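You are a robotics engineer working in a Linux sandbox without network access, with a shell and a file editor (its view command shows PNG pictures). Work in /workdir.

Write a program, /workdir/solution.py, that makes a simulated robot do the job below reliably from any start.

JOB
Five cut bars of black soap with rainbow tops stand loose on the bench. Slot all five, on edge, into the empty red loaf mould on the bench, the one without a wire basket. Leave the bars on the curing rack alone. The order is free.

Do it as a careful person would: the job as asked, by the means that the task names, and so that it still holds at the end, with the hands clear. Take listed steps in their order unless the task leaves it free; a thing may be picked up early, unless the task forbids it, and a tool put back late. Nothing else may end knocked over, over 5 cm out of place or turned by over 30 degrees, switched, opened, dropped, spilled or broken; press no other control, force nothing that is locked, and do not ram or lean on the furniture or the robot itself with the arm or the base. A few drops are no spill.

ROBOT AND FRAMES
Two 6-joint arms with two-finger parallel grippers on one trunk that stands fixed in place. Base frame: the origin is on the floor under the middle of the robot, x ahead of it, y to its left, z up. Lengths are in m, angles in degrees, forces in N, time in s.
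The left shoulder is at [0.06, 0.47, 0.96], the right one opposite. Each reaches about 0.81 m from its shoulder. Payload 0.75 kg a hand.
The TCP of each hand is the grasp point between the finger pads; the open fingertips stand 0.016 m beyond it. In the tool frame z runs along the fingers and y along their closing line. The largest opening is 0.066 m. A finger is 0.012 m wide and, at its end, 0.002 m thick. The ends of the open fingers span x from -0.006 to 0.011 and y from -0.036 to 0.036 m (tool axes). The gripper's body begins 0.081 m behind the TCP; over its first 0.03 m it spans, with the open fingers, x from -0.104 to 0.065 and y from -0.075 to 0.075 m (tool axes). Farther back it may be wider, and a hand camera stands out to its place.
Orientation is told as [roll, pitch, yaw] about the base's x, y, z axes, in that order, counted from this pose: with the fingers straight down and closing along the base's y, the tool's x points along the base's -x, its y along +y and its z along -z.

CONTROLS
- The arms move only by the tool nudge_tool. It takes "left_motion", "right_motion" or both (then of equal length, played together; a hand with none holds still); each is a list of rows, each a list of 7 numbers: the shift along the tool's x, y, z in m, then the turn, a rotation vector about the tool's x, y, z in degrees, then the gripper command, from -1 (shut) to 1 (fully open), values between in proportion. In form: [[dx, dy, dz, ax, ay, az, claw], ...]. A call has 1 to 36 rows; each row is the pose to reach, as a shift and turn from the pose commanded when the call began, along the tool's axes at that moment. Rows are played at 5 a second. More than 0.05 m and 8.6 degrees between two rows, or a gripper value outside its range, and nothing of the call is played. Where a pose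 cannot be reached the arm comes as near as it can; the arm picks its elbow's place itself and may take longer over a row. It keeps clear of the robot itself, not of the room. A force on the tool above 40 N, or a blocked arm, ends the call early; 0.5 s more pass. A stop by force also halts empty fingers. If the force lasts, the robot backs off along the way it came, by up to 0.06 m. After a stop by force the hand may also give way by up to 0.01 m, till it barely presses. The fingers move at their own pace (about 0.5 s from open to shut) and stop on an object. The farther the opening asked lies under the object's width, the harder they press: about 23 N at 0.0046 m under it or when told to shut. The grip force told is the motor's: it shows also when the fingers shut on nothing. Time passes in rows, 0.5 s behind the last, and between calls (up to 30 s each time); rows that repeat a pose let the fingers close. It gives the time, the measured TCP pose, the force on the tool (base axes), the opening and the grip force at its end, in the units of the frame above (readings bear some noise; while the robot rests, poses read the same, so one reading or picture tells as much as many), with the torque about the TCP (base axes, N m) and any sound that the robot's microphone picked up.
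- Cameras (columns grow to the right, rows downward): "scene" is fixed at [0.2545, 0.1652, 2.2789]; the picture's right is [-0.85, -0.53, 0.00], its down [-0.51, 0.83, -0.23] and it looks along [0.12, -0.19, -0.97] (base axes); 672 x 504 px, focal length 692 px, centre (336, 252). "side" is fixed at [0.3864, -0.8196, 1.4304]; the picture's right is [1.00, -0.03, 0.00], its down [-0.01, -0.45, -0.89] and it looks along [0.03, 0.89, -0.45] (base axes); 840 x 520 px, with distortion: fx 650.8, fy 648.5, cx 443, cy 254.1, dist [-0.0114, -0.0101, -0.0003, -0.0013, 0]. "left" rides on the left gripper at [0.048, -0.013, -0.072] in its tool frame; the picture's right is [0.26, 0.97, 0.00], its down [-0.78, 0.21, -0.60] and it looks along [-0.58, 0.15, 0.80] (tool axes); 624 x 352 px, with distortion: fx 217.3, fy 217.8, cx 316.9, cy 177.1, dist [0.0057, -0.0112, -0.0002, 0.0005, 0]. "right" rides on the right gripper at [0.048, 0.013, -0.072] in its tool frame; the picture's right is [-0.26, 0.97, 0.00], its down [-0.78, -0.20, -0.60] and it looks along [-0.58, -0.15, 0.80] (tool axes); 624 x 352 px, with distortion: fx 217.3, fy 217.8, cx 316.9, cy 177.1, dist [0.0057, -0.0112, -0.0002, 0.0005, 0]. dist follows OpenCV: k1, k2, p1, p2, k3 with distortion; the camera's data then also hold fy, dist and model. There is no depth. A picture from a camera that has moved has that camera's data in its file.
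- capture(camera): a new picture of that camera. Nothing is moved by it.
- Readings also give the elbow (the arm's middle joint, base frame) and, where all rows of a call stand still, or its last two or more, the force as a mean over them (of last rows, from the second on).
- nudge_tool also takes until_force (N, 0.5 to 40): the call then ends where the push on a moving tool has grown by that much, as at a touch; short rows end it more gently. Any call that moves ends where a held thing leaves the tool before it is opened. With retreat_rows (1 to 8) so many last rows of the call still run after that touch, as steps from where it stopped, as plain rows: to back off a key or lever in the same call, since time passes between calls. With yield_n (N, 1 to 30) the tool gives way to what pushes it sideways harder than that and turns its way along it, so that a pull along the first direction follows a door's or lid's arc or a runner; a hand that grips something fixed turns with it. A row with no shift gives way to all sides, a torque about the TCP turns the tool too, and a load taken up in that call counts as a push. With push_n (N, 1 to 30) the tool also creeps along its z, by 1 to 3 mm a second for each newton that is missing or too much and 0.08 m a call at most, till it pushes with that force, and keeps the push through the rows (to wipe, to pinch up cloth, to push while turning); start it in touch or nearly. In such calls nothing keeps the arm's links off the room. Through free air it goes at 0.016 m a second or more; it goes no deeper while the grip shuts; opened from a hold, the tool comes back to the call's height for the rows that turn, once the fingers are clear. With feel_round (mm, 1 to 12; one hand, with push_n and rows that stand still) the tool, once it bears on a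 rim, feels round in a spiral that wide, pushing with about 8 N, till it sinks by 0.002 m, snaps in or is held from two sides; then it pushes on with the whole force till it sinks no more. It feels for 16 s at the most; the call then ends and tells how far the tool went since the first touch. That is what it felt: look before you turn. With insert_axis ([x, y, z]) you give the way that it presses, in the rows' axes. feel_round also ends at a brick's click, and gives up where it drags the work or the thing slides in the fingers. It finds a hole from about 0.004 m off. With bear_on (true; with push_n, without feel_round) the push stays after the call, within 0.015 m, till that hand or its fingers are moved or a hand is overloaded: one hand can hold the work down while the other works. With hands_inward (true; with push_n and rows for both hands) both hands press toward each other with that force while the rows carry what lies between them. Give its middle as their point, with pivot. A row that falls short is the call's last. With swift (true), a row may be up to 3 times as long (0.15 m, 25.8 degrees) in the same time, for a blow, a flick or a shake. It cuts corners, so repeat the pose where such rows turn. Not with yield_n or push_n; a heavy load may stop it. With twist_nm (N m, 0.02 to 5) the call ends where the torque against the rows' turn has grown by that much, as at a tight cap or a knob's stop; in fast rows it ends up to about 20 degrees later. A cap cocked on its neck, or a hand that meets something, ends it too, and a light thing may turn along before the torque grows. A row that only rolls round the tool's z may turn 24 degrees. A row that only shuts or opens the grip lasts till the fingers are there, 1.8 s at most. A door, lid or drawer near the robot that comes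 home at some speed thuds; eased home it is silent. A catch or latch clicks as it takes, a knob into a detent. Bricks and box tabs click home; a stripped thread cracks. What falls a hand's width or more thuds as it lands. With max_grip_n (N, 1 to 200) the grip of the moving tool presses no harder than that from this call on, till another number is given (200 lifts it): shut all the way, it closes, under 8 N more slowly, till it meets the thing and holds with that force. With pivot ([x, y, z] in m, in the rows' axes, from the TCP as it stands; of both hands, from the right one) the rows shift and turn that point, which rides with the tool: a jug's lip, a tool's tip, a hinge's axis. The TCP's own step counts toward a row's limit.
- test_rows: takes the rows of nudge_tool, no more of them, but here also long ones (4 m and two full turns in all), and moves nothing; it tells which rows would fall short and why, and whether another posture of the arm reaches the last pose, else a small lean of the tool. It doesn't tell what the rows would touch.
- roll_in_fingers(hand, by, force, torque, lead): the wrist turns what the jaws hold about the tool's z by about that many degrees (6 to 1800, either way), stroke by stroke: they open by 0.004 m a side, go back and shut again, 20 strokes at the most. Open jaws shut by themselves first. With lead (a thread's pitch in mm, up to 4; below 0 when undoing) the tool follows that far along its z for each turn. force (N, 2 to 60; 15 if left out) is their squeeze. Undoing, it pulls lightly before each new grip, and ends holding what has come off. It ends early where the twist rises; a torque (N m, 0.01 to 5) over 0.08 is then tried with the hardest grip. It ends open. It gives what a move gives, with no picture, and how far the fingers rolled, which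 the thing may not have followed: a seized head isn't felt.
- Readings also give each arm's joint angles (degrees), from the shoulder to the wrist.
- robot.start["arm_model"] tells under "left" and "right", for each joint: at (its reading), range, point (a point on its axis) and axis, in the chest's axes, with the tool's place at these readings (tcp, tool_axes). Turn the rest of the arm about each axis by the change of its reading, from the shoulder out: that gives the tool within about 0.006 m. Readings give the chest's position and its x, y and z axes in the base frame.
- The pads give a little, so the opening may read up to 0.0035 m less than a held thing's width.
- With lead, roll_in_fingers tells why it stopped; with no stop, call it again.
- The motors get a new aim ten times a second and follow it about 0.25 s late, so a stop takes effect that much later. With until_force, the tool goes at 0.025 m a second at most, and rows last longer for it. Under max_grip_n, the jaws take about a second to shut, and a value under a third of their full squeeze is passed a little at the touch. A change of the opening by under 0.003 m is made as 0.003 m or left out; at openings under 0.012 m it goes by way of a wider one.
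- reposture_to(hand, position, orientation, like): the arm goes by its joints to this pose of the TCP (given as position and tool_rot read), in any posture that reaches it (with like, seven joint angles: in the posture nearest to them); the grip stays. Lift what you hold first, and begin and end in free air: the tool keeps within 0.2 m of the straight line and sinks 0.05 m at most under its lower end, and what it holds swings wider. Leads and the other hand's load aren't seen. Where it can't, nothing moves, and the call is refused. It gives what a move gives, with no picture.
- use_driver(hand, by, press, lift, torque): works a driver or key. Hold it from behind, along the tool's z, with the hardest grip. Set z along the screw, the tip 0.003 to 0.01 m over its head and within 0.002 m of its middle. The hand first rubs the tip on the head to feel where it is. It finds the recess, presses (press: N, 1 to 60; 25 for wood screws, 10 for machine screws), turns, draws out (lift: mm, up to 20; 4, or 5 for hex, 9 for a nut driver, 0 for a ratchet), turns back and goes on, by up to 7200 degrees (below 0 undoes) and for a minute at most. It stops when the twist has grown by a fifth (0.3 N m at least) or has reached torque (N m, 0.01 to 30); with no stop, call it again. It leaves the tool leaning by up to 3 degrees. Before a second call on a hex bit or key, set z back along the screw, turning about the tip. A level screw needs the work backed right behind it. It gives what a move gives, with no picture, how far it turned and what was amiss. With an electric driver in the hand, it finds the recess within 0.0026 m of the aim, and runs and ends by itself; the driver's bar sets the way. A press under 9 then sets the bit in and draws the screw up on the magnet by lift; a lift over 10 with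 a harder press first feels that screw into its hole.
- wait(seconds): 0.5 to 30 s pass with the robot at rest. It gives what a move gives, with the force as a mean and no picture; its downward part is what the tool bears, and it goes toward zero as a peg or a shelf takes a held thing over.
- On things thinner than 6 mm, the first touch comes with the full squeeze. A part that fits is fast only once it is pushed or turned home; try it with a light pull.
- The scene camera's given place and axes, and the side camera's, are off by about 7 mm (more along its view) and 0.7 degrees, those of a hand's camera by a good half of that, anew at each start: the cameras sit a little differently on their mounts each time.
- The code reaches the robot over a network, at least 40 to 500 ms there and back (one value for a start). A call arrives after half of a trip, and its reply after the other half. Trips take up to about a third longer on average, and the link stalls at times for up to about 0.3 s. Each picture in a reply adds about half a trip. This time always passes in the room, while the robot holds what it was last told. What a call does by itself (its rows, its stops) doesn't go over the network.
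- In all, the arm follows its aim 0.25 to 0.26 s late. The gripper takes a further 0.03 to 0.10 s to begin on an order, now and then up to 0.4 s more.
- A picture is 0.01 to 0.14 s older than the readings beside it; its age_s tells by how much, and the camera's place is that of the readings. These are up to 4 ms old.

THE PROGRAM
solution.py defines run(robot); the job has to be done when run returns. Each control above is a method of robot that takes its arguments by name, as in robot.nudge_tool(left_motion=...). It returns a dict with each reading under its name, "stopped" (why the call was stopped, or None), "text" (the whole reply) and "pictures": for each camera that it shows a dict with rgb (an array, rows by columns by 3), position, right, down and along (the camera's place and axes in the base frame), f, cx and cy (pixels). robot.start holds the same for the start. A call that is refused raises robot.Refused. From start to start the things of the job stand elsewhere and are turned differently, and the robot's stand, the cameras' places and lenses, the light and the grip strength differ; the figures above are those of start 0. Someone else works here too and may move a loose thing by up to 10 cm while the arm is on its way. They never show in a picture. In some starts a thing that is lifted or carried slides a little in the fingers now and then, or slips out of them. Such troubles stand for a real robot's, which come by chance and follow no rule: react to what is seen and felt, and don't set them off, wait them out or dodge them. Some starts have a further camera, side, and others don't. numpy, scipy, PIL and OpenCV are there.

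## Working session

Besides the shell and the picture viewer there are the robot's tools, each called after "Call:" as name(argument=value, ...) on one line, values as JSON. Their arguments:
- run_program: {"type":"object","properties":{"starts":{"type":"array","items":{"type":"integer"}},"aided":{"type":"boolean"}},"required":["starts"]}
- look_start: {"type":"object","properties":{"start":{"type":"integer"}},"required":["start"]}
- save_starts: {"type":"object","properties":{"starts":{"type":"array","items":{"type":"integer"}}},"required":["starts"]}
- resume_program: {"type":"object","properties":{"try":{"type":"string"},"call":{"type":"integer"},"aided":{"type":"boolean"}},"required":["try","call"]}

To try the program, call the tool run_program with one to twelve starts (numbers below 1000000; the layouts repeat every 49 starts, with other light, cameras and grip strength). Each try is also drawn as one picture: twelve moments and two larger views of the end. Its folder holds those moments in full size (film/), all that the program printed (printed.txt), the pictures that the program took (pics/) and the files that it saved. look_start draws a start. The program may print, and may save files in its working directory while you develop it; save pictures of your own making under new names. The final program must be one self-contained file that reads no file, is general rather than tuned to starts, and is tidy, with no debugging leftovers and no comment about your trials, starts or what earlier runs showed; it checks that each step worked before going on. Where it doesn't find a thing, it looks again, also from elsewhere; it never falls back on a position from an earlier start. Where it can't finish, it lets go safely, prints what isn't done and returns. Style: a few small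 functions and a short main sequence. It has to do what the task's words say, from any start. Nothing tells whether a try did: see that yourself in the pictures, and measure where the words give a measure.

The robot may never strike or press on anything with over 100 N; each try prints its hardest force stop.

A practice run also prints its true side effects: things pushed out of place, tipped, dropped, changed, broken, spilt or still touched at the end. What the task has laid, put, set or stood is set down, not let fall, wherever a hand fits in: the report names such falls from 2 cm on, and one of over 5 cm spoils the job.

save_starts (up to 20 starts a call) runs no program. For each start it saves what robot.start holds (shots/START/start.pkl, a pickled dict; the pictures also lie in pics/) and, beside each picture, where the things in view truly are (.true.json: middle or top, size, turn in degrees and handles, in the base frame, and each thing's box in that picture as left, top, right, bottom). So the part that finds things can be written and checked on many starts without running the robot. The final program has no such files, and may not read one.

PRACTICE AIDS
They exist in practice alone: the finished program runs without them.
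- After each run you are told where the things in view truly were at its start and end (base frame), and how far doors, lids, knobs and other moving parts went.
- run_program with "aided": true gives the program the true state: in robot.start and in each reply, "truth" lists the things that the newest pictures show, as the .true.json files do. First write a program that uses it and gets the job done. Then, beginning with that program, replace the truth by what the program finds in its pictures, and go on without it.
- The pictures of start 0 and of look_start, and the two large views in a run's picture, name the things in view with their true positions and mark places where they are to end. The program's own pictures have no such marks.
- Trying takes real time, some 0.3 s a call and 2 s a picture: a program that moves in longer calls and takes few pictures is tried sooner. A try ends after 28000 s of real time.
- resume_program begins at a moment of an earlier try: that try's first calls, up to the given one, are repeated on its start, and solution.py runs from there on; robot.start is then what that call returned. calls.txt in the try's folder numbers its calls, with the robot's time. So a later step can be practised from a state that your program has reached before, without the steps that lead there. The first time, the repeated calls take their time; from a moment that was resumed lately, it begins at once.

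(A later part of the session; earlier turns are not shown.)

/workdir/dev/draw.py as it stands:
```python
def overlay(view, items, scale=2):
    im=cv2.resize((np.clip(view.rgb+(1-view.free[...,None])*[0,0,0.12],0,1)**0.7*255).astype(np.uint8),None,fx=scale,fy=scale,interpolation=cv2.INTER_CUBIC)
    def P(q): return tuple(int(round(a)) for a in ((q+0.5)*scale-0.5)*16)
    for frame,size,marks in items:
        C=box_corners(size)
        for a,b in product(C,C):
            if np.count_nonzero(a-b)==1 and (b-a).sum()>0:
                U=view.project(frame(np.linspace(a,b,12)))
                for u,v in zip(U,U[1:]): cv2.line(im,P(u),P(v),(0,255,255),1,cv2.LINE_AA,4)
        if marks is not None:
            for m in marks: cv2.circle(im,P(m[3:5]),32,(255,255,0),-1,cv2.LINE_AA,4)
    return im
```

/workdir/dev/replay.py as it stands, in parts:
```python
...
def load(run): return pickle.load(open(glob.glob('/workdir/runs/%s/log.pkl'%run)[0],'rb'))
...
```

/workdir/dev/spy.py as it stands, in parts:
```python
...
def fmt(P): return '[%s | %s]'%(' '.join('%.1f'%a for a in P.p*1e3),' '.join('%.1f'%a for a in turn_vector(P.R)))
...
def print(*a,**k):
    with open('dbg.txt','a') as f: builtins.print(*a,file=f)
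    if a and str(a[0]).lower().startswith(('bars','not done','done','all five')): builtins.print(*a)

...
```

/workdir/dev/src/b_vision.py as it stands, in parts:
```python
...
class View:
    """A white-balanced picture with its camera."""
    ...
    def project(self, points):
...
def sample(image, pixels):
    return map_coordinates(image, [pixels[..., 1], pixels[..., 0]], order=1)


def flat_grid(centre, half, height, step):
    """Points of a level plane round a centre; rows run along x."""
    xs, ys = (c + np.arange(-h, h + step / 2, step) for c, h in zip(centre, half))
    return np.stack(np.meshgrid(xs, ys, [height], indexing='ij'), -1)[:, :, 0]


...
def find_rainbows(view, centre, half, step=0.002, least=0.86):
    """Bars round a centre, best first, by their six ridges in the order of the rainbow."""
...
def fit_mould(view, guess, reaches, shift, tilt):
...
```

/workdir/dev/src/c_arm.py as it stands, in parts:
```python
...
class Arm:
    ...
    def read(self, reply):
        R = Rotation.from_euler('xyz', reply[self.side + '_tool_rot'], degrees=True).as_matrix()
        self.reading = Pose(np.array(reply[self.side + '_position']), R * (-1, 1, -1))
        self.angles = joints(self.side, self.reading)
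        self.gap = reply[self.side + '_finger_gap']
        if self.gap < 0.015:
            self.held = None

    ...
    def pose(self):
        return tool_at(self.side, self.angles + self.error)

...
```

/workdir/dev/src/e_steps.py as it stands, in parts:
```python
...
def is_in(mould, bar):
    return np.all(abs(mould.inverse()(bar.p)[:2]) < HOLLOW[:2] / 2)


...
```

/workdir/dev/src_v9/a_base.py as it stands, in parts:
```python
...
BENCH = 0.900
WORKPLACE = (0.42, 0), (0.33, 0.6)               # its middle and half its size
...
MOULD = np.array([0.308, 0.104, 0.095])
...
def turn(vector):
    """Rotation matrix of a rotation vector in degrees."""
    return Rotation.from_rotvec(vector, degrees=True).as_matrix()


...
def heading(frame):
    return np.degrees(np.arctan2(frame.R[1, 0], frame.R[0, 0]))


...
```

```bash
cd /workdir; cat dev/src/e_steps.py
```

```text
# ---------------------------------------------------------------- the steps

def is_in(mould, bar):
    return np.all(abs(mould.inverse()(bar.p)[:2]) < HOLLOW[:2] / 2)


class Bench:
    """The mould and the bars as last seen, and the slots that are still to be filled."""

    def __init__(self, robot, arms):
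        self.robot, self.arms = robot, arms
        self.offset = np.zeros(3)           # from where the scene camera sees a thing to where the hands find it
        self.view, self.mould, self.slots = None, None, None
        self.bars, self.slotted, self.fallen = [], [], []
        self.front = None                   # the bench is known to reach this near
        self.mishaps, self.failed = dict.fromkeys(SHOULDER, 0), []
        self.placed = self.relays = self.raises = self.nudges = 0

    def solids(self, but=None):
        return [(self.mould, MOULD)] + [(bar, BAR_BOX) for bar in self.bars + self.fallen if bar is not but]

    def views(self):
        """The bench from the scene camera, and then from each hand."""
        self.view = View(self.robot.capture(camera='scene')['pictures']['scene'])
        self.view.camera += self.offset
        yield self.view
        if len(self.slotted) < self.placed:
            yield from self.arms['left' if self.mould.p[1] > 0 else 'right'].look_down(self.mould(Z * MOULD[2]))
        for arm in self.arms.values():
            yield from arm.look_round()

    def survey(self):
        mould, views = None, []
        self.bars, self.slotted, self.fallen = [], [], []
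        for view in self.views():
            views.append(view)
            mould = mould or find_mould(view)
            if mould:
                self.mould = facing(mould, self.mould.R[:, 0] if self.mould else X)
                if view is self.view or len(self.slotted) < self.placed:
                    self.slotted = max(self.slotted, find_slotted(view, mould), key=len)
                self.bars += [bar for bar in find_rainbows(view, *WORKPLACE)[:COUNT] if not is_in(mould, bar)
                              and all(apart(bar, known) > 0.02 for known in self.bars) and not lies_flat(view, bar)]
            if len(self.bars) + min(len(self.slotted), self.placed) >= COUNT:
                break
        expect(mould, 'the mould is not to be seen')
        for view in views:
            missing = COUNT - self.placed - len(self.bars + self.fallen)
            if missing > 0 and self.front:
                self.hide_solids(view)
                self.fallen += find_fallen(view, (self.front + 0.16, 0), (0.18, WORKPLACE[1][1]))[:missing]
            shot('scene', view, [(mould, MOULD, None)] + [(b, BAR, None) for b in self.bars + self.slotted + self.fallen])  #D
        self.hide_solids(self.view)
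        print('SURVEY call', self.robot.n, 'loose', len(self.bars), 'in', len(self.slotted), 'flat', len(self.fallen), 'at', np.sort([round(self.mould.inverse()(b.p)[0] * 1e3) for b in self.slotted]))  #D

    def hide_solids(self, view):
        for frame, size in self.solids():
            view.hide(frame(box_corners(size)))


def viewpoint(side, mould, azimuth):
    """Where a hand points at the mould from so many degrees beside its shoulder and has it across its picture."""
    inward = turn(Z * azimuth) @ unit((mould.p - SHOULDER[side]) * (1, 1, 0))
    middle = mould(Z * MOULD[2])
    wrist = middle - 0.44 * unit(0.9 * inward - Z) - SHOULDER[side]
    wrist = SHOULDER[side] + unit(wrist) * np.clip(np.linalg.norm(wrist), 0.35, 0.54)
    pointing = unit(middle - wrist)
    along = mould.R[:, 0] * np.sign(mould.R[:, 0] @ np.cross(inward, Z))
    across = unit(along - pointing * (along @ pointing))
    tool = Pose(wrist + HAND * pointing, np.array([np.cross(across, pointing), across, pointing]).T)
    return tool_at(side, joints(side, tool @ pose(rotation=Z * 15 * np.sign(SHOULDER[side][1]))).clip(-165, 165))


def reconcile(arms, looks, before):
    """The mould's place and the errors of the joints' readings with which all these looks at it agree."""
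    def camera(x, k, angles):
        return tool_at(arms[k].side, angles + x[3:].reshape(2, 6)[k] * JOINT_DOUBT) @ arms[k].eye

    def mould(x):
        return before @ pose((*x[:2] * 0.015, 0), Z * x[2])

    def misses(x):
        seen = [mould(x).inverse() @ camera(x, k, angles) @ sighting for k, angles, sighting in sightings]
        rows = [np.r_[(s(Z * MOULD[2]) - Z * MOULD[2]) / 0.002, turn_vector(s.R) / 0.4] for s in seen]
        return np.concatenate([x, *(row / (1 + row @ row / 16) ** 0.25 for row in rows)])

    x = np.zeros(15)
    for rough in (True, False, False):
        sightings = []
        for k, angles, view in looks:
            view.camera = camera(x, k, angles)
            if rough:
                guess = find_red_box(view, before.p, (0.05, 0.05), heading(before) + np.arange(-12, 13, 3))[0]
                seen, marks = fit_mould(view, guess, (16, 10, 6, 3, 2), 0.02, 4)
            else:
                seen, marks = fit_mould(view, mould(x), (8, 5, 3, 2), 0.004, 0.8)
            shot('cal', view, [(seen, MOULD, marks)])  #D
            print('   cal', k, len(marks), fmt(mould(x).inverse() @ seen))  #D
            if len(marks) > 80:
                sightings.append((k, angles, view.camera.inverse() @ seen))
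        x = least_squares(misses, x).x
        print('   errors', np.round(x[3:].reshape(2, 6) * JOINT_DOUBT, 1).tolist(), 'mould', np.round(mould(x).p[:2], 3), '%.1f' % heading(mould(x)), 'rms', np.round(np.sqrt((misses(x)[15:].reshape(-1, 6) ** 2).mean(1)), 1))  #D
    expect(len({k for k, _, _ in sightings}) == 2, 'the hands did not see the mould well')
    return mould(x), x[3:].reshape(2, 6) * JOINT_DOUBT


def calibrate(bench):
    """Look at the mould from several sides with each hand, to bring the arms and the cameras into agreement."""
    arms, before, looks = list(bench.arms.values()), bench.mould, []
    for k, arm in enumerate(arms):
        for azimuth in (-35, 0, 35):
            arm.swing(viewpoint(arm.side, before, azimuth))
            looks.append((k, arm.angles, arm.look()))
        arm.find_fingers([view for _, _, view in looks[-3:]])
        arm.park()
    bench.survey()
    expect(apart(bench.mould, before) < 0.005, 'the mould has been moved')
    mould, (arms[0].error, arms[1].error) = reconcile(arms, looks, before)
    bench.offset += mould.p - before.p
    bench.front = min(frame(box_corners(size))[:, 0].min() for frame, size in bench.solids()) + bench.offset[0]


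def gripping(bar, grip, height=0.0):
    return facing(bar, grip.way) @ grip.tool + Z * height


def close_in(bench, arm, bar, grip):
    """Bring the fingers just over a bar, looking twice on the way; the bar as seen from there."""
    arm.claw = 1.0
    arm.swing(within_reach(arm.side, gripping(bar, grip, 0.085)))
    view = arm.look()
    around = find_rainbows(view, bar.p, (0.14, 0.14), least=0.83)
    same = [b for b in around if apart(b, bar) < 0.02 and b.R[:, 0] @ bar.R[:, 0] > 0.97]
    new = [(b, BAR_BOX) for b in around if all(apart(b, known) > 0.025 for known in bench.bars + bench.slotted)]
    shot('hover', view, [(b, BAR, None) for b in around])  #D
    expect(same and clearance(gripping(bar, grip)(hand_points(grip.gap)), new) > 0.005, 'a bar is not where it was')
    first = fit_bar(view, same[0], (6, 3, 2), (0.005, 0.005, 0.002), (0, 0, 2))
    print('   hover', fmt(bar.inverse() @ first))  #D
    arm.fingers(grip.gap)
    arm.move(within_reach(arm.side, gripping(first, grip, 0.065), 0.59), gripping(first, grip, 0.04))
    view = arm.look()
    second = fit_bar(view, first, (6, 3, 2), 0.002, (0, 0, 1))
    shot('near', view, [(second, BAR, None)])  #D
    print('   near', fmt(first.inverse() @ second), 'tool', fmt(gripping(second, grip, 0.04).inverse() @ arm.pose))  #D
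    expect(len(ridge_marks(view, second)) >= 4 and apart(first, second) < 0.008, 'the bar is not under the hand')
    return second


def pick(bench, arm, bar, grip):
    """Grip a bar from above and lift it."""
    seen = close_in(bench, arm, bar, grip)
    tool = gripping(seen, grip)
    bench.failed.append(tool)
    arm.move(tool, step=0.012, learn=0)
    print('   down', np.round(facing(bar, grip.way).R.T @ (arm.pose.p - tool.p) * 1e3, 1))  #D
    expect(arm.pose.p[2] - tool.p[2] < 0.006, 'the fingers do not get down round the bar')
    arm.fingers(0)
    if not 0.021 < arm.gap < 0.030:
        arm.fingers(grip.gap)
        raise Setback('the fingers did not shut on the bar')
    arm.take(seen)
    arm.origin = facing(seen, grip.way)
    bench.failed.pop()
    bench.bars = [other for other in bench.bars if other is not bar]
    print('   take', fmt(grip.tool @ facing(arm.held, -X)), 'gap', arm.gap, 'y %.1f' % (arm.held(Z * RIDGE_Z)[1] * 1e3))  #D
    arm.move(arm.pose @ pose(arm.held.R[:, 2] * 0.02), learn=0)
    expect(arm.held, 'the bar has slipped out')
    arm.rise(slant_inward(bench, arm))


def let_go(arm, shift=0):
    arm.fingers(0.034)
    arm.held = None
    arm.move(arm.pose + shift + Z * 0.03, step=0.015, learn=0)


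def sight(arm, mould, least_ends):
    """The mould as the hand sees it past the bar that it holds, or None."""
    view = arm.track()
    seen, marks = fit_mould(view, mould, (9, 5, 3, 2), (0.004, 0.004, 0.003), (0.5, 0.5, 1.5))
    sides, ends = (np.sum(abs(marks[:, k]) == MOULD[k] / 2) for k in (1, 0))
    tag = 'high' if least_ends else 'low'  #D
    shot(tag, view, [(seen, MOULD, marks), (arm.pose @ arm.held, BAR, None)])  #D
    print('  ', tag, fmt(mould.inverse() @ seen), '%d/%d' % (sides, ends))  #D
    return upright(seen, MOULD[2]) if sides >= 20 and ends >= least_ends else None


def approach(bench, arm, slot):
    """Bring the held bar over its slot; the mould as seen from there."""
    def over(mould, along, height, tip, beyond):
        bar = in_slot(mould, along, LEAN, arm.side, DEPTH + height, tip, PLAY)
        back = in_slot(mould, 0, 0, arm.side).R[:, 0]
        return within_reach(arm.side, drawn_back(bar @ arm.grip, back, mould(Z * MOULD[2]) - back * beyond), 0.585)

    for along, height in ((0.4 * slot.entry, 0.045), (-0.02, 0.08), (slot.entry, 0.06)):
        expect(placing_cost(arm.side, arm.grip, bench.mould, slot) < 25, 'the slot is out of reach with this grip')
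        arm.swing(over(bench.mould, along, height, 0, 0.01))
        mould = sight(arm, bench.mould, 10)
        if mould:
            arm.move(over(mould, slot.entry, 0.016, TIP, MOULD[1] / 2), step=0.02)
            mould = sight(arm, mould, 0)
        if mould:
            return mould
        print('Setback: NOMOULD')  #D
        bench.mould = facing(find_mould(next(bench.views())) or bench.mould, bench.mould.R[:, 0])
    raise Setback('the mould is not where it was')


def ends(arm, mould, slot):
    """Look at the held bar: how deep in the mould its two ends are, and the play between the leading one and its wall."""
    arm.track()
    foot = (arm.pose @ arm.grip.inverse())(box_corners(BAR)[::2].reshape(2, 2, 3))
    far, near = in_slot(mould, slot.entry, 0, arm.side).inverse()(foot[[0, 1], foot[..., 2].argmin(1)])
    report(arm, 'ends %.0f %.0f play %.1f' % (1e3 * (DEPTH - near[2]), 1e3 * (DEPTH - far[2]), 1e3 * (HOLLOW[1] / 2 - near[0])), in_slot(mould, slot.entry, slot.lean, arm.side), mould)  #D
    return DEPTH - near[2], DEPTH - far[2], HOLLOW[1] / 2 - near[0]


def enter(arm, mould, slot):
    """Dip one end of the held bar into the mould, lay it against its wall and swing the other end in."""
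    def tool(depth, tip, play, lean=LEAN):
        return in_slot(mould, slot.entry, lean, arm.side, DEPTH - depth, tip, play) @ arm.grip

    arm.move(tool(-0.012, TIP, PLAY), tool(-0.006, TIP, PLAY), step=0.008)
    arm.move(tool(0.0065, TIP, PLAY), tool(0.007, TIP * 0.8, -PUSH), step=0.003, learn=0)
    near, far, play = ends(arm, mould, slot)
    expect(near > 0, 'the bar has landed on the rim')
    for depth in (0.017, 0.021):
        arm.move(tool(0.007, 3, play - PUSH), tool(depth, 0, play - PUSH), step=0.003, learn=0)
        near, far, play = ends(arm, mould, slot)
        if min(near, far) > 0.008:
            return arm.move(tool(0.034, 0, play, slot.lean), step=0.008, learn=0)
        expect(near - far < 0.012, 'the bar has caught on the rim')
    raise Setback('the bar has jammed between the walls')


def lower(arm, mould, slot):
    """Take the bar down from wherever the walls have led it, slide it to its seat and let go."""
    along = mould.R[:, 0]
    for press in (0.005, 0.015, 0.025):
        bar = arm.pose @ arm.grip.inverse()
        floor = arm.pose + Z * (BENCH + FLOOR - bar(box_corners(BAR))[:, 2].min())
        rest = along @ (in_slot(mould, slot.seat, slot.lean, arm.side).p - bar.p)
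        if slot.seat > slot.entry and rest > 0.004:
            arm.move(floor, floor + Z * 0.003 + along * (rest + 0.005), step=0.006, learn=0)
        arm.move(floor + along * rest + Z * -press, step=0.008, learn=0)
        depth = min(ends(arm, mould, slot)[:2])
        expect(depth > 0.008, 'the bar has caught on the rim')
        if depth > DEPTH - 0.008:
            print('   left')  #D
            return let_go(arm, along * 0.0004 * slot.lean)
    raise Setback('the bar does not go down to the floor')


def insert(bench, arm, slot):
    mould = approach(bench, arm, slot)
    enter(arm, mould, slot)
    lower(arm, mould, slot)


def set_aside(bench, arm, slot):
    """Stand the held bar on a bare part of the bench."""
    with suppress(Setback):
        arm.track()
    tool = arm.grip
    tilt = np.degrees(np.arctan2(-tool.R[0, 2], -tool.R[2, 2]))
    tool = Pose(tool.p, turn(Y * min(52 - tilt, 0)) @ tool.R)
    for _ in range(3):
        goal = (spare_place(arm.side, tool, bench, slot)[1] or arm.origin) @ tool
        print('   ASIDE', fmt(goal @ tool.inverse()))  #D
        arm.swing(within_reach(arm.side, goal + Z * 0.125))
        arm.move(goal + Z * 0.025, step=0.02)
        arm.move(goal + Z * -0.006, step=0.005, learn=0)
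        if arm.pose.p[2] - goal.p[2] < 0.012:
            break
        bench.failed.append(goal)
    let_go(arm)


def stroke(bench, point, shift, boxes):
    """Set the shut fingertips of either hand down at a point and move them sideways."""
    def cost(side, tool):
        return 1 + tool.R[2, 2] + sum(strain(side, t + Z * 0.02) + crowding(t, 0, boxes, 0.015) for t in (tool, tool + shift))

    tools = [pose(point, Z * yaw) @ pose(rotation=Y * (180 + tilt)) @ pose(-FINGERTIP)
             for yaw, tilt in product(range(0, 360, 15), (0, 15, 30, 45))]
    side, tool = min(product(SHOULDER, tools), key=lambda way: cost(*way))
    expect(cost(side, tool) < 20, 'no hand reaches there')
    print('   STROKE', side, np.round(point, 3), np.round(shift, 3), '%.1f' % cost(side, tool))  #D
    arm = bench.arms[side]
    arm.claw = -1.0
    arm.swing(within_reach(side, tool + Z * (BENCH + CLEAR - point[2])))
    arm.move(tool + Z * 0.025, step=0.02)
    expect(arm.move(tool, tool + shift, step=0.008, learn=0), 'the fingertips are held up')
    arm.move(arm.pose + unit(shift) * -0.003 + Z * 0.03, learn=0)


def make_room(bench, bar):
    """Push the mould a little away from a bar that stands too close to it for a finger."""
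    place = bench.mould.inverse()(bar.p) * (1, 1, 0)
    wall = np.clip(place, -MOULD / 2, MOULD / 2)
    away = bench.mould.R @ unit(wall - place)
    bench.nudges, bench.failed = bench.nudges + 1, []
    stroke(bench, bench.mould(wall + Z * (MOULD[2] - 0.01)) - away * 0.016, away * 0.027, [])


def lay_flat(bench, bar):
    """Draw over a bar that stands on end or upside down, to the side with more room."""
    def room(way):
        place = pose((*top[:2], BENCH)) + way * 0.07
        return min(clearance([place.p], boxes), place.p[0] - bench.front) - (not is_bare(bench.view, place, (0.04, 0.04), bench.front))

    corners, boxes = bar(box_corners(BAR_SOLID)), bench.solids(but=bar)
    top = np.r_[corners.mean(0)[:2], corners[:, 2].max()]
    stroke(bench, top - Z * 0.006, 0.045 * max(bar.R[:, 1], -bar.R[:, 1], key=room), boxes)


def stand_up(bench, bar):
    """Raise a flat bar onto its foot; where that is too hard, slide it to a better place."""
    side, tilt, roll, shift = plan_raising(bench, bar)
    way = np.linalg.norm(shift)
    if way > 0.01:
        bench.raises = 0
        return stroke(bench, bar(Z * 0.033) + Z * 0.006, shift / np.ceil(way / 0.25), bench.solids(but=bar))
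    print('   RAISE', side, tilt, roll)  #D
    arm = bench.arms[side]
    arm.claw = 1.0
    arm.swing(within_reach(side, raising(foot_edge(bar), tilt, roll, 1)[0] + Z * 0.11))
    view = arm.look()
    seen, score = fit_fallen(view, [bar])
    shot('fallen', view, [(seen, BAR, None)])  #D
    edge = foot_edge(seen)
    print('   fallen %.2f' % score, fmt(foot_edge(bar).inverse() @ edge))  #D
    expect(score > 0.9, 'the fallen bar is not where it was')
    bench.raises += 1
    tools = raising(edge, tilt, roll, 27)
    behind = tools[0] + edge.R[:, 0] * -0.018
    arm.move(behind + Z * 0.03, step=0.02)
    arm.move(behind + Z * 0.005, step=0.008)
    odd_report(arm, edge, 'down')  #D
    arm.move(tools[0] + Z * 0.005, tools[0] + Z * -0.008, step=0.004, learn=0)
    arm.fingers(0.05, max_grip_n=6)
    odd_report(arm, edge, 'shut')  #D
    arm.move(*(tool + Z * -0.008 for tool in tools), learn=0)
    odd_report(arm, edge, 'tipped')  #D
    arm.fingers(OPEN, max_grip_n=200)
    back = arm.pose @ pose(Z * -0.025) + Z * 0.025
    arm.move(back, Pose(back.p + Z * 0.08, tools[16].R), step=0.012, learn=0)
    odd_report(arm, edge, 'away')  #D


def attempt(step, *arguments):
    """Whether a step has worked; if not, say why."""
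    try:
        step(*arguments)
    except Setback as why:
        print('Setback:', why)
        return False
    return True


def slot_next(bench):
    """Take the next bar to its slot; where that is too hard, to a better place on the bench."""
    row, bar, grip, straight = plan(bench, [Row(0, bench.mould, bench.slots)] if bench.slots else rows(bench.mould))
    arm, bench.mould = bench.arms[grip.side], row.mould
    print(' PLAN', grip.side, 'bar', np.round(bar.p[:2], 3), 'grip', fmt(grip.tool @ pose(rotation=Y * 180)), 'gap %.3f' % grip.gap, 'slot', np.round(row.slots[0], 3), 'direct' if straight else 'RELAY')  #D
    misses = sum(apart(bar, tool) < 0.04 for tool in bench.failed)
    room = clearance(bar(np.outer((0.5, -0.5), Y * BAR)), [(row.mould + Z * -0.01, MOULD)])
    if bench.nudges < 2 and room < (0.025 if misses else 0.008):
        return make_room(bench, bar)
    expect(misses < 4, 'the fingers find no room round the bar')
    slot = row.slots[0]
    before = min([row.mould.inverse()(b.p)[0] for b in bench.slotted], default=1)
    slot = slot._replace(entry=np.clip(before - slot.spacing + 0.003, 0.0018 * slot.lean - 0.107, slot.entry))
    pick(bench, arm, bar, grip)
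    for _ in range(3 if straight else 0):
        if arm.held and attempt(insert, bench, arm, slot):
            bench.slots, bench.placed, bench.relays = row.slots[1:] or row.slots, bench.placed + 1, 0
            return
    bench.mishaps[arm.side] += 2 * straight
    bench.relays += not straight
    set_aside(bench, arm, slot)


def clear_and_look(bench):
    for arm in bench.arms.values():
        if arm.held:
            set_aside(bench, arm, (bench.slots or rows(bench.mould)[0].slots)[0])
        arm.park()
    bench.survey()


def steps_left(bench):
    """What there is to do, the most promising first."""
    if bench.front is None:
        return [calibrate]
    rescues = [partial(stand_up if abs(bar.R[2, 1]) > 0.5 else lay_flat, bar=bar) for bar in bench.fallen]
    return [slot_next, *rescues] if bench.bars else rescues


def run(robot):
    robot = Spy(robot)  #D
    bench, setbacks = Bench(robot, {side: Arm(robot, side) for side in SHOULDER}), 0
    for rounds_left in reversed(range(32)):
        if attempt(clear_and_look, bench):
            steps = steps_left(bench)
            if not steps or not rounds_left or setbacks >= 8:
                break
            setbacks = 0 if attempt(steps[setbacks // 2 % len(steps)], bench) else setbacks + 1
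            if 'HOOK' in globals(): HOOK(bench)  #D
    robot.save()  #D
    missing = max(COUNT - len(bench.slotted), len(bench.bars + bench.fallen))
    print(f'Not done: {missing} of the bars not seen on edge in the mould.' if missing else 'All five bars are on edge in the mould.')
    verdict(robot)  #D
```

```bash
cd /workdir; cat dev/replay.py dev/t_153.py dev/t_158.py dev/sm.py dev/spy.py; ls runs | tail -20; ls shots | wc -l
```

```text
import sys,pickle,glob,os,builtins
exec(''.join(open('/workdir/dev/'+f).read() for f in sorted('src/'+x for x in os.listdir('/workdir/dev/src'))+['draw.py','spy.py']))
OUT=[]
def print(*a,**k): OUT.append(' '.join(map(str,a)))
def load(run): return pickle.load(open(glob.glob('/workdir/runs/%s/log.pkl'%run)[0],'rb'))
class Replay:
    Refused=KeyError
    def __init__(s,log): s.log=log; s.start=log[0][2]; s.n=0
    def __getattr__(s,name):
        def call(**k):
            s.n+=1; assert s.log[s.n][0]==name,(s.n,name,s.log[s.n][0]); return s.log[s.n][2]
        return call
exec(open('/workdir/dev/replay.py').read())
P=builtins.print
L=load('047_start153'); r=[r for n,k,r in L if n=='capture' and k['camera']=='scene'][0]
v=View(r['pictures']['scene']); m,s=find_red_box(v, WORKPLACE[0], (0.25, 0.4), np.arange(-90, 90, 4)); P(fmt(m),s); P(fmt(find_mould(v)))
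P([np.round(b.p,3) for b in find_rainbows(v,*WORKPLACE)])
a=np.hstack([v.rgb[250:,200:450],np.dstack([v.red[250:,200:450]]*3),np.dstack([(np.clip(v.rgb.min(2) / 0.15 - 1, 0, 1) * (1 - v.red))[250:,200:450]]*3)])
cv2.imwrite('/tmp/z.png',cv2.resize((a.clip(0,1)*255).astype(np.uint8)[:,:,::-1],None,fx=2,fy=2))
L=load('047_start158'); i=[i for i,(n,k,r) in enumerate(L) if n=='capture' and k['camera']=='scene'][-1]
v=View(L[i][2]['pictures']['scene']); m=find_mould(v); v.hide(m(box_corners(MOULD))); find_fallen(v,(0.2+0.16,0),(0.18,0.6))
for b,s in DBG: P(fmt(b),s,outline_match(v,b,np.zeros((1,3))),ridge_match(v,b,np.zeros((1,3))))
exec(open('/workdir/dev/replay.py').read())
P=builtins.print
L=load('047_start158'); i=[i for i,(n,k,r) in enumerate(L) if n=='capture' and k['camera']=='scene'][-1]
P([t for t in L[i][2]['truth'] if t['name'].startswith(('bar','empty'))])
v=View(L[i][2]['pictures']['scene']); m=find_mould(v); P(fmt(m)); v.hide(m(box_corners(MOULD))); find_fallen(v,(0.2+0.16,0),(0.18,0.6))
im=overlay(v,[(DBG[0][0],BAR,None)],5); u=(v.project(DBG[0][0].p)*5).astype(int)
cv2.imwrite('/tmp/z.png',im[u[1]-350:u[1]+200,u[0]-300:u[0]+300,::-1])
import sys,glob,re
for d in sorted(glob.glob('/workdir/runs/%s_*'%sys.argv[1]),key=lambda d:int(d.split('start')[1])):
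    try: L=open(d+'/dbg.txt').read().split('\n')
    except FileNotFoundError: print(d,'no dbg'); continue
    o=[d.split('/')[-1]]
    for l in L:
        w=l.split()
        if not w: continue
        if w[0]=='PLAN': o.append('|'+w[1][0]+('' if 'direct' in l else 'RELAY'))
        elif w[0]=='SURVEY':
            t='(%s)'%'/'.join(re.findall(r'(?:loose|in|flat) (\d)',l)).replace('/0)',')')
            if o[-1]!=t: o.append(t)
        elif w[0]=='STOP': o.append('STOP%s:%s'%(w[1],'slip' if 'left the tool' in l else ' '.join(w[6:10])))
        elif w[0]=='Setback:': o.append('<'+' '.join(w[1:])+'>')
        elif w[0] in('ASIDE','RAISE','STROKE','UPSET'): o.append(w[0])
        elif w[0]=='left': o.append('ok')
        elif w[0]=='VERDICT': o.append('\n    '+l)
    print(*o)


import pickle
class Spy:
    """Logs every call."""
    def __init__(s,robot):
        s.robot=robot; s.start=robot.start; s.Refused=robot.Refused; s.log=[('start',None,robot.start)]; s.last=dict(robot.start); s.n=0; s.mould=([t for t in robot.start.get('truth',[]) if t['name']=='empty loaf mould'] or [None])[0]
    def __getattr__(s,name):
        def call(**k):
            r=getattr(s.robot,name)(**k); s.n+=1; s.last.update(r); s.mould=([t for t in r.get('truth',[]) if t['name']=='empty loaf mould'] or [s.mould])[0]; s.log.append((name,k,r))
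            if r.get('stopped'): print('   STOP',s.n,r['stopped'])
            extra=[l for l in r.get('text','').split('\n') if l and not l.startswith(('left_','right_','left joints','right joints','chest','clock','force stops'))and 'stops so far' not in l]
            if extra and name!='capture': print('   TEXT',s.n,' '.join(extra)[:200])
            return r
        return call
    def save(s): pickle.dump(s.log,open('log.pkl','wb'))
    def truth(s,name): return [t for t in s.last.get('truth',[]) if t['name']==name]
_shots=[0]
def shot(tag,view,items):
    _shots[0]+=1
    cv2.imwrite('v%03d_%s.jpg'%(_shots[0],tag),overlay(view,items)[:,:,::-1])
def fmt(P): return '[%s | %s]'%(' '.join('%.1f'%a for a in P.p*1e3),' '.join('%.1f'%a for a in turn_vector(P.R)))
def report(arm,tag,slot,mould):
    robot=arm.robot; o=['    ',tag]
    if arm.held: o+=['est',fmt(slot.inverse()@arm.pose@facing(arm.held,-X))]
    B=robot.truth('bar of rainbow soap'); M=[robot.mould] if robot.mould else []
    if B and M:
        b=min(B,key=lambda t:np.linalg.norm(t['centre']-arm.pose.p+Z*0.02)); m=M[0]
        F=facing(pose(m['centre'],Z*m['yaw']),mould.R[:,0]); q=F.inverse()(b['centre'])
        o+=['true along %d across %d z %d tilt %s yaw %d'%(q[0]*1e3,round(q[1]*1e3*np.sign(F.R[:,1]@slot.R[:,0])),round((b['centre'][2]-0.942)*1e3),b.get('tilt'),(b['yaw']-m['yaw'])%180-90),'M',m['centre'],m['yaw']]
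    print(*o)
import builtins
def print(*a,**k):
    with open('dbg.txt','a') as f: builtins.print(*a,file=f)
    if a and str(a[0]).lower().startswith(('bars','not done','done','all five')): builtins.print(*a)

def verdict(robot):
    B=robot.truth('bar of rainbow soap'); M=[robot.mould] if robot.mould else []
    if not (B and M): return
    m=M[0]; F=pose(m['centre'],Z*m['yaw']); o=[]
    for b in B:
        q=F.inverse()(b['centre'])
        o.append('in%d/%d/%d'%(q[0]*1e3,round((b['centre'][2]-0.942)*1e3),b['tilt']) if abs(q[0])<.15 and abs(q[1])<.045 else 'OUT%s/%d'%(b['centre'],b['tilt']))
    m0=[t for t in robot.start['truth'] if t['name']=='empty loaf mould']
    print('VERDICT',*sorted(o),'mould moved',np.round((np.array(m['centre'])-m0[0]['centre'])[:2]*1e3) if m0 else '',m['yaw']-m0[0]['yaw'] if m0 else '')

def odd_report(arm,edge,tag):
    r=arm.robot
    if 'truth' not in r.start and 'truth' not in r.last: return
    f=r.last.get(arm.side+'_contact_force'); g=r.last.get(arm.side+'_finger_force'); arm.look()
    B=r.truth('bar of rainbow soap')
    if B:
        b=min(B,key=lambda t:np.linalg.norm(t['centre']-edge.p))
        print('     %s tcp'%tag,np.round(edge.inverse()(arm.pose.p)*1e3),'q',np.round(arm.angles),'gap',arm.gap,g,'F',np.round(f),'bar',np.round(edge.inverse()(b['centre'])*1e3),'tilt',b['tilt'])
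045_start136
045_start139
045_start141
045_start99
046_start103
046_start106
046_start110
046_start127
047_start149
047_start151
047_start153
047_start158
047_start160
047_start161
047_start162
047_start166
047_start167
047_start169
047_start171
047_start175
60
```

```bash
cd /workdir; ls shots; ls shots/0 shots/0/pics; python3 - <<'E'
import pickle,json
print(json.dumps(json.load(open('/workdir/shots/0/pics/000_scene.true.json')))[:1500])
E
ls runs | wc -l; ls runs/*/log.pkl | wc -l; nproc; free -g
```

```text
0
1
10
11
12
13
14
15
16
17
18
19
2
20
21
22
23
24
25
26
27
28
29
3
30
31
32
33
34
35
36
37
38
39
4
40
41
42
43
44
45
46
47
48
49
5
50
51
52
53
54
55
56
57
58
59
6
7
8
9
shots/0:
pics
start.pkl

shots/0/pics:
000_left.json
000_left.png
000_left.true.json
000_right.json
000_right.png
000_right.true.json
000_scene.json
000_scene.png
000_scene.true.json
000_side.json
000_side.png
000_side.true.json
{"time_s": 0.0, "things": [{"name": "bar of rainbow soap", "centre": [0.428, 0.269, 0.936], "size": [0.088, 0.026, 0.073], "yaw": 47.0, "tilt": 0, "foot_top_z": [0.9, 0.972], "box": [203, 395, 256, 422]}, {"name": "spare mould", "top": [0.499, -0.043, 0.906], "size": [0.296, 0.089], "yaw": -177.0}, {"name": "bar of rainbow soap", "centre": [0.425, -0.18, 0.936], "size": [0.088, 0.026, 0.073], "yaw": -57.0, "tilt": 0, "foot_top_z": [0.9, 0.972], "box": [346, 185, 362, 237]}, {"name": "bar of rainbow soap", "centre": [0.432, 0.138, 0.936], "size": [0.088, 0.026, 0.073], "yaw": 50.0, "tilt": 0, "foot_top_z": [0.9, 0.972], "box": [240, 331, 290, 362]}, {"name": "bar of rainbow soap", "centre": [0.441, -0.327, 0.936], "size": [0.088, 0.026, 0.073], "yaw": -154.0, "tilt": 0, "foot_top_z": [0.9, 0.972], "box": [361, 133, 407, 161]}, {"name": "bar of rainbow soap", "centre": [0.578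, -0.286, 0.936], "size": [0.088, 0.026, 0.073], "yaw": 17.0, "tilt": 0, "foot_top_z": [0.9, 0.972], "box": [293, 114, 338, 148]}, {"name": "empty loaf mould", "centre": [0.499, -0.043, 0.947], "size": [0.308, 0.104, 0.095], "yaw": -177.0, "tilt": 0, "foot_top_z": [0.9, 0.995], "box": [200, 183, 369, 311]}]}
127
113
2
               total        used        free      shared  buff/cache   available
Mem:               3           0           2           0           1           3
Swap:              0           0           0
```

```bash
cd /workdir; cat > dev/mk_scene.py <<'E'
import pickle,glob,json
S=[];seen=set()
for d in sorted(glob.glob('/workdir/shots/*'),key=lambda d:int(d.split('/')[-1])):
    st=pickle.load(open(d+'/start.pkl','rb')); T=json.load(open(d+'/pics/000_scene.true.json'))['things']
    n=int(d.split('/')[-1]); seen.add(n); S.append((n,'start',st['pictures']['scene'],T))
for f in sorted(glob.glob('/workdir/runs/*/log.pkl')):
    n=int(f.split('start')[1].split('/')[0]); run=int(f.split('/')[-2][:3])
    if run<36: continue
    try: L=pickle.load(open(f,'rb'))
    except Exception as e: continue
    C=[r for a,k,r in L if a=='capture' and k['camera']=='scene' and 'truth' in r]
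    if not C: continue
    for i in (0,len(C)//2,len(C)-1): S.append((n,'%d/%d'%(run,i),C[i]['pictures']['scene'],C[i]['truth']))
print(len(S)); pickle.dump(S,open('/tmp/scenes.pkl','wb'))
E
python3 dev/mk_scene.py
cat > dev/t_box.py <<'E'
exec(open('/workdir/dev/replay.py').read())
P=builtins.print
S=pickle.load(open('/tmp/scenes.pkl','rb'))
def frb(view, centre, half, yaws, floor, step=0.004):
    grid = flat_grid(centre, np.add(half, 0.18), BENCH + MOULD[2], step)
    plain = np.clip(view.rgb.min(2) / 0.15 - 1, floor, 1) * (1 - view.red)
    evidence = sample((view.red - plain) * view.free, view.project(grid))
    patch = flat_grid((0, 0), (0.18, 0.18), 0, step)
    found = []
    for yaw in yaws:
        out = (abs(patch @ turn(Z * yaw))[..., :2] - MOULD[:2] / 2).max(-1)
        kernel = np.clip(-out / step, -1, 1) * np.where(out < -0.02, 0.3, out < 0.02)
        scores = cv2.matchTemplate(evidence, np.float32(kernel / abs(kernel).sum()), cv2.TM_CCORR)
        place = np.unravel_index(scores.argmax(), scores.shape)
        found.append((scores.max(), yaw, grid[tuple(np.add(place, len(patch) // 2))]))
    score, yaw, top = max(found, key=lambda f: f[0])
    return pose(top - Z * MOULD[2], Z * yaw), score
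R=[]
for n,tag,pic,T in S:
    M=[t for t in T if t['name']=='empty loaf mould']
    if not M: continue
    v=View(pic); tm=pose((*M[0]['centre'][:2],BENCH),Z*M[0]['yaw'])
    tb=[np.array(t['centre']) for t in T if t['name']=='bar of rainbow soap' and t['tilt']<30]
    e=[]
    for b in find_rainbows(v,*WORKPLACE)[:5]:
        if not tb: break
        t=min(tb,key=lambda t:np.linalg.norm((t-b.p)[:2]))
        if np.linalg.norm((t-b.p)[:2])<0.04 and not is_in(tm,b): e.append((b.p-t)[:2])
    off=np.mean(e,0) if e else None
    row=[]
    for floor in (0,0.25,0.5):
        m,s=frb(v,WORKPLACE[0],(0.25,0.4),np.arange(-90,90,4),floor)
        for reaches in ((10,6,4),(20,10,6,4)):
            f=fit_mould(v,m,reaches,(0.03,0.03,0),(0,0,8))[0]
            row.append((s,*(f.p-tm.p)[:2],(heading(f)-heading(tm)+90)%180-90))
    R.append((n,tag,off,np.array(row)))
pickle.dump(R,open('/tmp/box.pkl','wb'))
E
time python3 dev/t_box.py
```

```text
231
real	0m59.347s
user	1m7.898s
sys	0m7.528s
```

```bash
cd /workdir; python3 - <<'E'
import pickle,numpy as np
R=pickle.load(open('/tmp/box.pkl','rb'))
np.set_printoptions(linewidth=200,suppress=True,precision=2)
Q=[r for r in R if r[2] is not None]
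E=np.array([np.linalg.norm(r[3][:,1:3]-r[2],axis=1) for r in Q])*1e3
print(len(Q)); print(np.percentile(E,[50,90,99,100],axis=0))
for r,e in zip(Q,E):
    if e.max()>10: print(r[0],r[1],e.round(0),r[3][:,0][::2])
print('scores',np.percentile([r[3][:,0] for r in R],[0,5,50],axis=0))
print('yaw',np.percentile([abs(r[3][:,3]) for r in R],[50,90,100],axis=0))
print('abs',np.percentile([np.linalg.norm(r[3][:,1:3],axis=1)*1e3 for r in R],[50,90,100],axis=0))
E
```

```text
60
[[2.06 2.04 2.06 2.04 2.06 2.04]
 [3.85 4.25 3.85 4.25 3.85 4.25]
 [4.98 5.11 4.98 5.11 4.99 5.11]
 [5.06 5.2  5.06 5.2  5.08 5.2 ]]
scores [[0.52 0.52 0.5  0.5  0.49 0.49]
 [0.62 0.62 0.63 0.63 0.65 0.65]
 [0.74 0.74 0.76 0.76 0.78 0.78]]
yaw [[0.54 0.52 0.54 0.52 0.54 0.52]
 [1.05 1.04 1.05 1.04 1.05 1.04]
 [2.2  2.45 2.2  2.45 2.2  2.45]]
abs [[10.1  10.05 10.1  10.05 10.1  10.05]
 [23.71 23.73 23.72 23.72 23.72 23.72]
 [31.44 31.5  31.44 31.5  31.49 31.52]]
```

```bash
cd /workdir; python3 - <<'E'
import pickle,numpy as np
R=pickle.load(open('/tmp/box.pkl','rb')); print(len(R),[(r[0],r[1]) for r in R[58:70]])
S=pickle.load(open('/tmp/scenes.pkl','rb'))
for s in S:
    if s[0]==153: print(s[1],[t['name'] for t in s[3]])
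print(S[70][:2],S[70][3])
E
```

```text
60 [(58, 'start'), (59, 'start')]
47/0 ['bar of rainbow soap', 'spare mould', 'bar of rainbow soap', 'bar of rainbow soap', 'bar of rainbow soap', 'bar of rainbow soap', 'soap trimming', 'soap trimming', 'soap trimming', 'soap trimming', 'batch card', 'rubber stamp', 'sponge']
47/5 ['bar of rainbow soap', 'spare mould', 'bar of rainbow soap', 'bar of rainbow soap', 'bar of rainbow soap', 'bar of rainbow soap', 'batch card']
47/10 ['bar of rainbow soap', 'spare mould', 'bar of rainbow soap', 'bar of rainbow soap', 'bar of rainbow soap', 'bar of rainbow soap', 'batch card']
(38, '36/4') [{'name': 'bar of rainbow soap', 'centre': [0.351, 0.137, 0.936], 'size': [0.088, 0.026, 0.073], 'yaw': -108.0, 'tilt': 0, 'foot_top_z': [0.9, 0.972]}, {'name': 'spare mould', 'top': [0.491, -0.029, 0.906], 'size': [0.296, 0.089], 'yaw': 15.0}, {'name': 'bar of rainbow soap', 'centre': [0.395, -0.166, 0.936], 'size': [0.088, 0.026, 0.073], 'yaw': 175.0, 'tilt': 0, 'foot_top_z': [0.9, 0.972]}, {'name': 'bar of rainbow soap', 'centre': [0.487, 0.238, 0.936], 'size': [0.088, 0.026, 0.073], 'yaw': 89.0, 'tilt': 0, 'foot_top_z': [0.9, 0.972]}, {'name': 'bar of rainbow soap', 'centre': [0.51, -0.024, 0.942], 'size': [0.088, 0.026, 0.073], 'yaw': -75.0, 'tilt': 0, 'foot_top_z': [0.906, 0.978]}, {'name': 'bar of rainbow soap', 'centre': [0.484, -0.031, 0.942], 'size': [0.088, 0.026, 0.073], 'yaw': 105.0, 'tilt': 0, 'foot_top_z': [0.906, 0.978]}, {'name': 'batch card', 'centre': [0.355, 0.945, 0.9], 'size': [0.127, 0.076, 0.001], 'yaw': 0.0, 'tilt': 0, 'foot_top_z': [0.9, 0.901]}, {'name': 'rubber stamp', 'centre': [0.49, 0.945, 0.939], 'size': [0.062, 0.032, 0.078], 'yaw': -90.0, 'tilt': 0, 'foot_top_z': [0.9, 0.978], 'handles': [[0.49, 0.945, 0.961]]}, {'name':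 'key of the stick blender', 'centre': [0.595, 0.66, 1.208], 'handles': [[0.592, 0.66, 1.208]], 'moves': 'slides', 'axis': [1.0, 0.0, 0.0], 'now': -0.0, 'shut_open': [0.0, 0.003]}]
```

```bash
cd /workdir; sed -i "s/t\['name'\]=='empty loaf mould'/t['name']=='spare mould'/; s/M\[0\]\['centre'\]/M[0]['top']/" dev/t_box.py; time python3 dev/t_box.py; cat > dev/t_box2.py <<'E'
import pickle,numpy as np
R=pickle.load(open('/tmp/box.pkl','rb'))
np.set_printoptions(linewidth=200,suppress=True,precision=2)
Q=[r for r in R if r[2] is not None]
E=np.array([np.linalg.norm(r[3][:,1:3]-r[2],axis=1) for r in Q])*1e3
print(len(R),len(Q)); print(np.percentile(E,[50,90,99,100],axis=0))
for r,e in zip(Q,E):
    if e.max()>9: print(r[0],r[1],e.round(0),r[3][:,0][::2])
print('scores',np.percentile([r[3][:,0] for r in R],[0,5,50],axis=0))
print('yaw',np.percentile([abs(r[3][:,3]) for r in R],[50,90,100],axis=0))
print('abs',np.percentile([np.linalg.norm(r[3][:,1:3],axis=1)*1e3 for r in R],[50,90,100],axis=0))
for r in R:
    if np.ptp(r[3][:,1:3],axis=0).max()>0.004: print('DIFF',r[0],r[1],(r[3][:,1:3]*1e3).round(0).tolist())
E
python3 dev/t_box2.py
```

```text
183 171
[[ 2.09  2.08  2.04  2.08  2.02  2.  ]
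 [ 4.74  4.75  4.74  4.75  4.62  4.53]
 [33.13 33.13 33.13 33.13  6.37  6.06]
 [33.19 33.19 33.19 33.19 58.91  6.73]]
107 45/4 [ 1.  1.  1.  1. 59.  1.] [0.5  0.5  0.51]
153 47/0 [33. 33. 33. 33.  1.  1.] [0.62 0.62 0.64]
153 47/5 [33. 33. 33. 33.  1.  1.] [0.62 0.62 0.64]
153 47/10 [33. 33. 33. 33.  1.  1.] [0.62 0.62 0.64]
scores [[0.43 0.43 0.42 0.42 0.4  0.4 ]
 [0.56 0.56 0.55 0.55 0.55 0.55]
 [0.73 0.73 0.75 0.75 0.77 0.77]]
yaw [[0.4  0.39 0.39 0.39 0.4  0.39]
 [0.88 0.87 0.88 0.87 0.87 0.87]
 [1.44 1.55 1.44 1.55 1.48 1.55]]
abs [[10.88 10.88 10.88 10.88 10.28 10.23]
 [22.92 22.91 22.92 22.91 20.99 20.98]
 [31.67 31.7  31.67 31.7  50.07 31.7 ]]
DIFF 107 45/4 [[13.0, -8.0], [13.0, -8.0], [13.0, -8.0], [13.0, -8.0], [3.0, 50.0], [13.0, -8.0]]
DIFF 153 47/0 [[-25.0, 9.0], [-25.0, 9.0], [-25.0, 9.0], [-25.0, 9.0], [7.0, 7.0], [7.0, 7.0]]
DIFF 153 47/5 [[-25.0, 9.0], [-25.0, 9.0], [-25.0, 9.0], [-25.0, 9.0], [7.0, 7.0], [7.0, 7.0]]
DIFF 153 47/10 [[-25.0, 9.0], [-25.0, 9.0], [-25.0, 9.0], [-25.0, 9.0], [7.0, 7.0], [7.0, 7.0]]
real	3m5.608s
user	3m33.079s
sys	0m24.168s
```

```bash
cd /workdir; cat > dev/t_box3.py <<'E'
exec(open('/workdir/dev/t_box.py').read().split('R=[]')[0])
ims=[]
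for n,tag,pic,T in S:
    if (n,tag) in ((107,'45/4'),(153,'47/0')):
        v=View(pic)
        for floor in (0,0.5):
            m,s=frb(v,WORKPLACE[0],(0.25,0.4),np.arange(-90,90,4),floor)
            f=fit_mould(v,m,(20,10,6,4),(0.03,0.03,0),(0,0,8))[0]
            im=overlay(v,[(m,MOULD,None),(f,MOULD,None)],2); u=(v.project(f.p)*2).astype(int)
            im=np.pad(im,((300,300),(300,300),(0,0)))[u[1]+50:u[1]+550,u[0]+50:u[0]+550]
            ims.append(im); P(n,floor,fmt(m),fmt(f))
cv2.imwrite('/tmp/z.png',np.vstack([np.hstack(ims[:2]),np.hstack(ims[2:])])[:,:,::-1])
E
python3 dev/t_box3.py
```

```text
107 0 [454.0 -32.0 900.0 | 0.0 0.0 10.0] [454.8 -35.7 900.0 | 0.0 0.0 9.2]
107 0.5 [450.0 -4.0 900.0 | 0.0 0.0 10.0] [454.7 -35.7 900.0 | 0.0 0.0 9.2]
153 0 [382.0 36.0 900.0 | 0.0 0.0 -2.0] [382.0 35.6 900.0 | 0.0 0.0 -2.4]
153 0.5 [414.0 36.0 900.0 | 0.0 0.0 -2.0] [414.1 34.3 900.0 | 0.0 0.0 -2.4]
```

View /tmp/z.png

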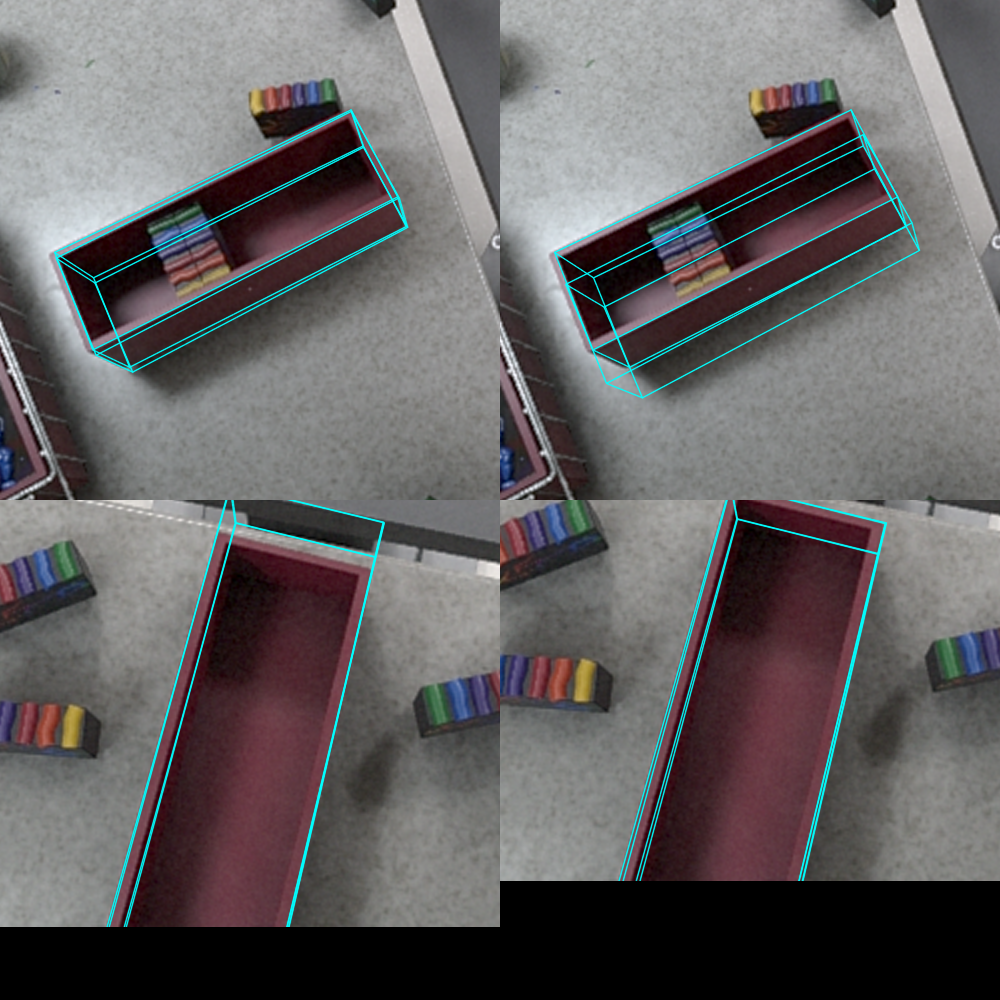

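```bash
cd /workdir; python3 - <<'E'
s=open('dev/t_box.py').read()
a=s.index("    for floor in (0,0.25,0.5):"); b=s.index("    R.append")
s=s[:a]+'''    for floor in (0,0.3):
        m,s=frb(v,WORKPLACE[0],(0.25,0.4),np.arange(-90,90,4),floor)
        F=[fit_mould(v,m@pose(X*d),(10,6,4),(0.03,0.03,0),(0,0,8)) for d in (0,0.025,-0.025)]
        for f in (F[0][0],max(F,key=lambda f:len(f[1]))[0]):
            row.append((s,*(f.p-tm.p)[:2],(heading(f)-heading(tm)+90)%180-90))
'''+s[b:]
open('dev/t_box4.py','w').write(s)
E
time python3 dev/t_box4.py; python3 dev/t_box2.py
```

```text
183 171
[[ 2.09  2.    2.    2.  ]
 [ 4.74  4.53  4.54  4.53]
 [33.13  5.54  6.08  5.54]
 [33.19  6.73  6.73  6.73]]
153 47/0 [33.  1.  1.  1.] [0.62 0.62]
153 47/5 [33.  1.  1.  1.] [0.62 0.62]
153 47/10 [33.  1.  1.  1.] [0.62 0.62]
scores [[0.43 0.43 0.41 0.41]
 [0.56 0.56 0.55 0.55]
 [0.73 0.73 0.76 0.76]]
yaw [[0.4  0.39 0.39 0.39]
 [0.88 0.87 0.88 0.86]
 [1.44 1.44 1.44 1.44]]
abs [[10.88 10.28 10.28 10.28]
 [22.92 20.98 20.97 20.97]
 [31.67 31.67 31.67 31.67]]
DIFF 121 44/7 [[-8.0, -3.0], [-2.0, -3.0], [-8.0, -3.0], [-2.0, -3.0]]
DIFF 121 44/14 [[-8.0, -4.0], [-2.0, -4.0], [-8.0, -4.0], [-2.0, -4.0]]
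DIFF 153 47/0 [[-25.0, 9.0], [7.0, 7.0], [7.0, 7.0], [7.0, 7.0]]
DIFF 153 47/5 [[-25.0, 9.0], [7.0, 7.0], [7.0, 7.0], [7.0, 7.0]]
DIFF 153 47/10 [[-25.0, 9.0], [7.0, 7.0], [7.0, 7.0], [7.0, 7.0]]
real	2m51.373s
user	3m18.702s
sys	0m25.728s
```

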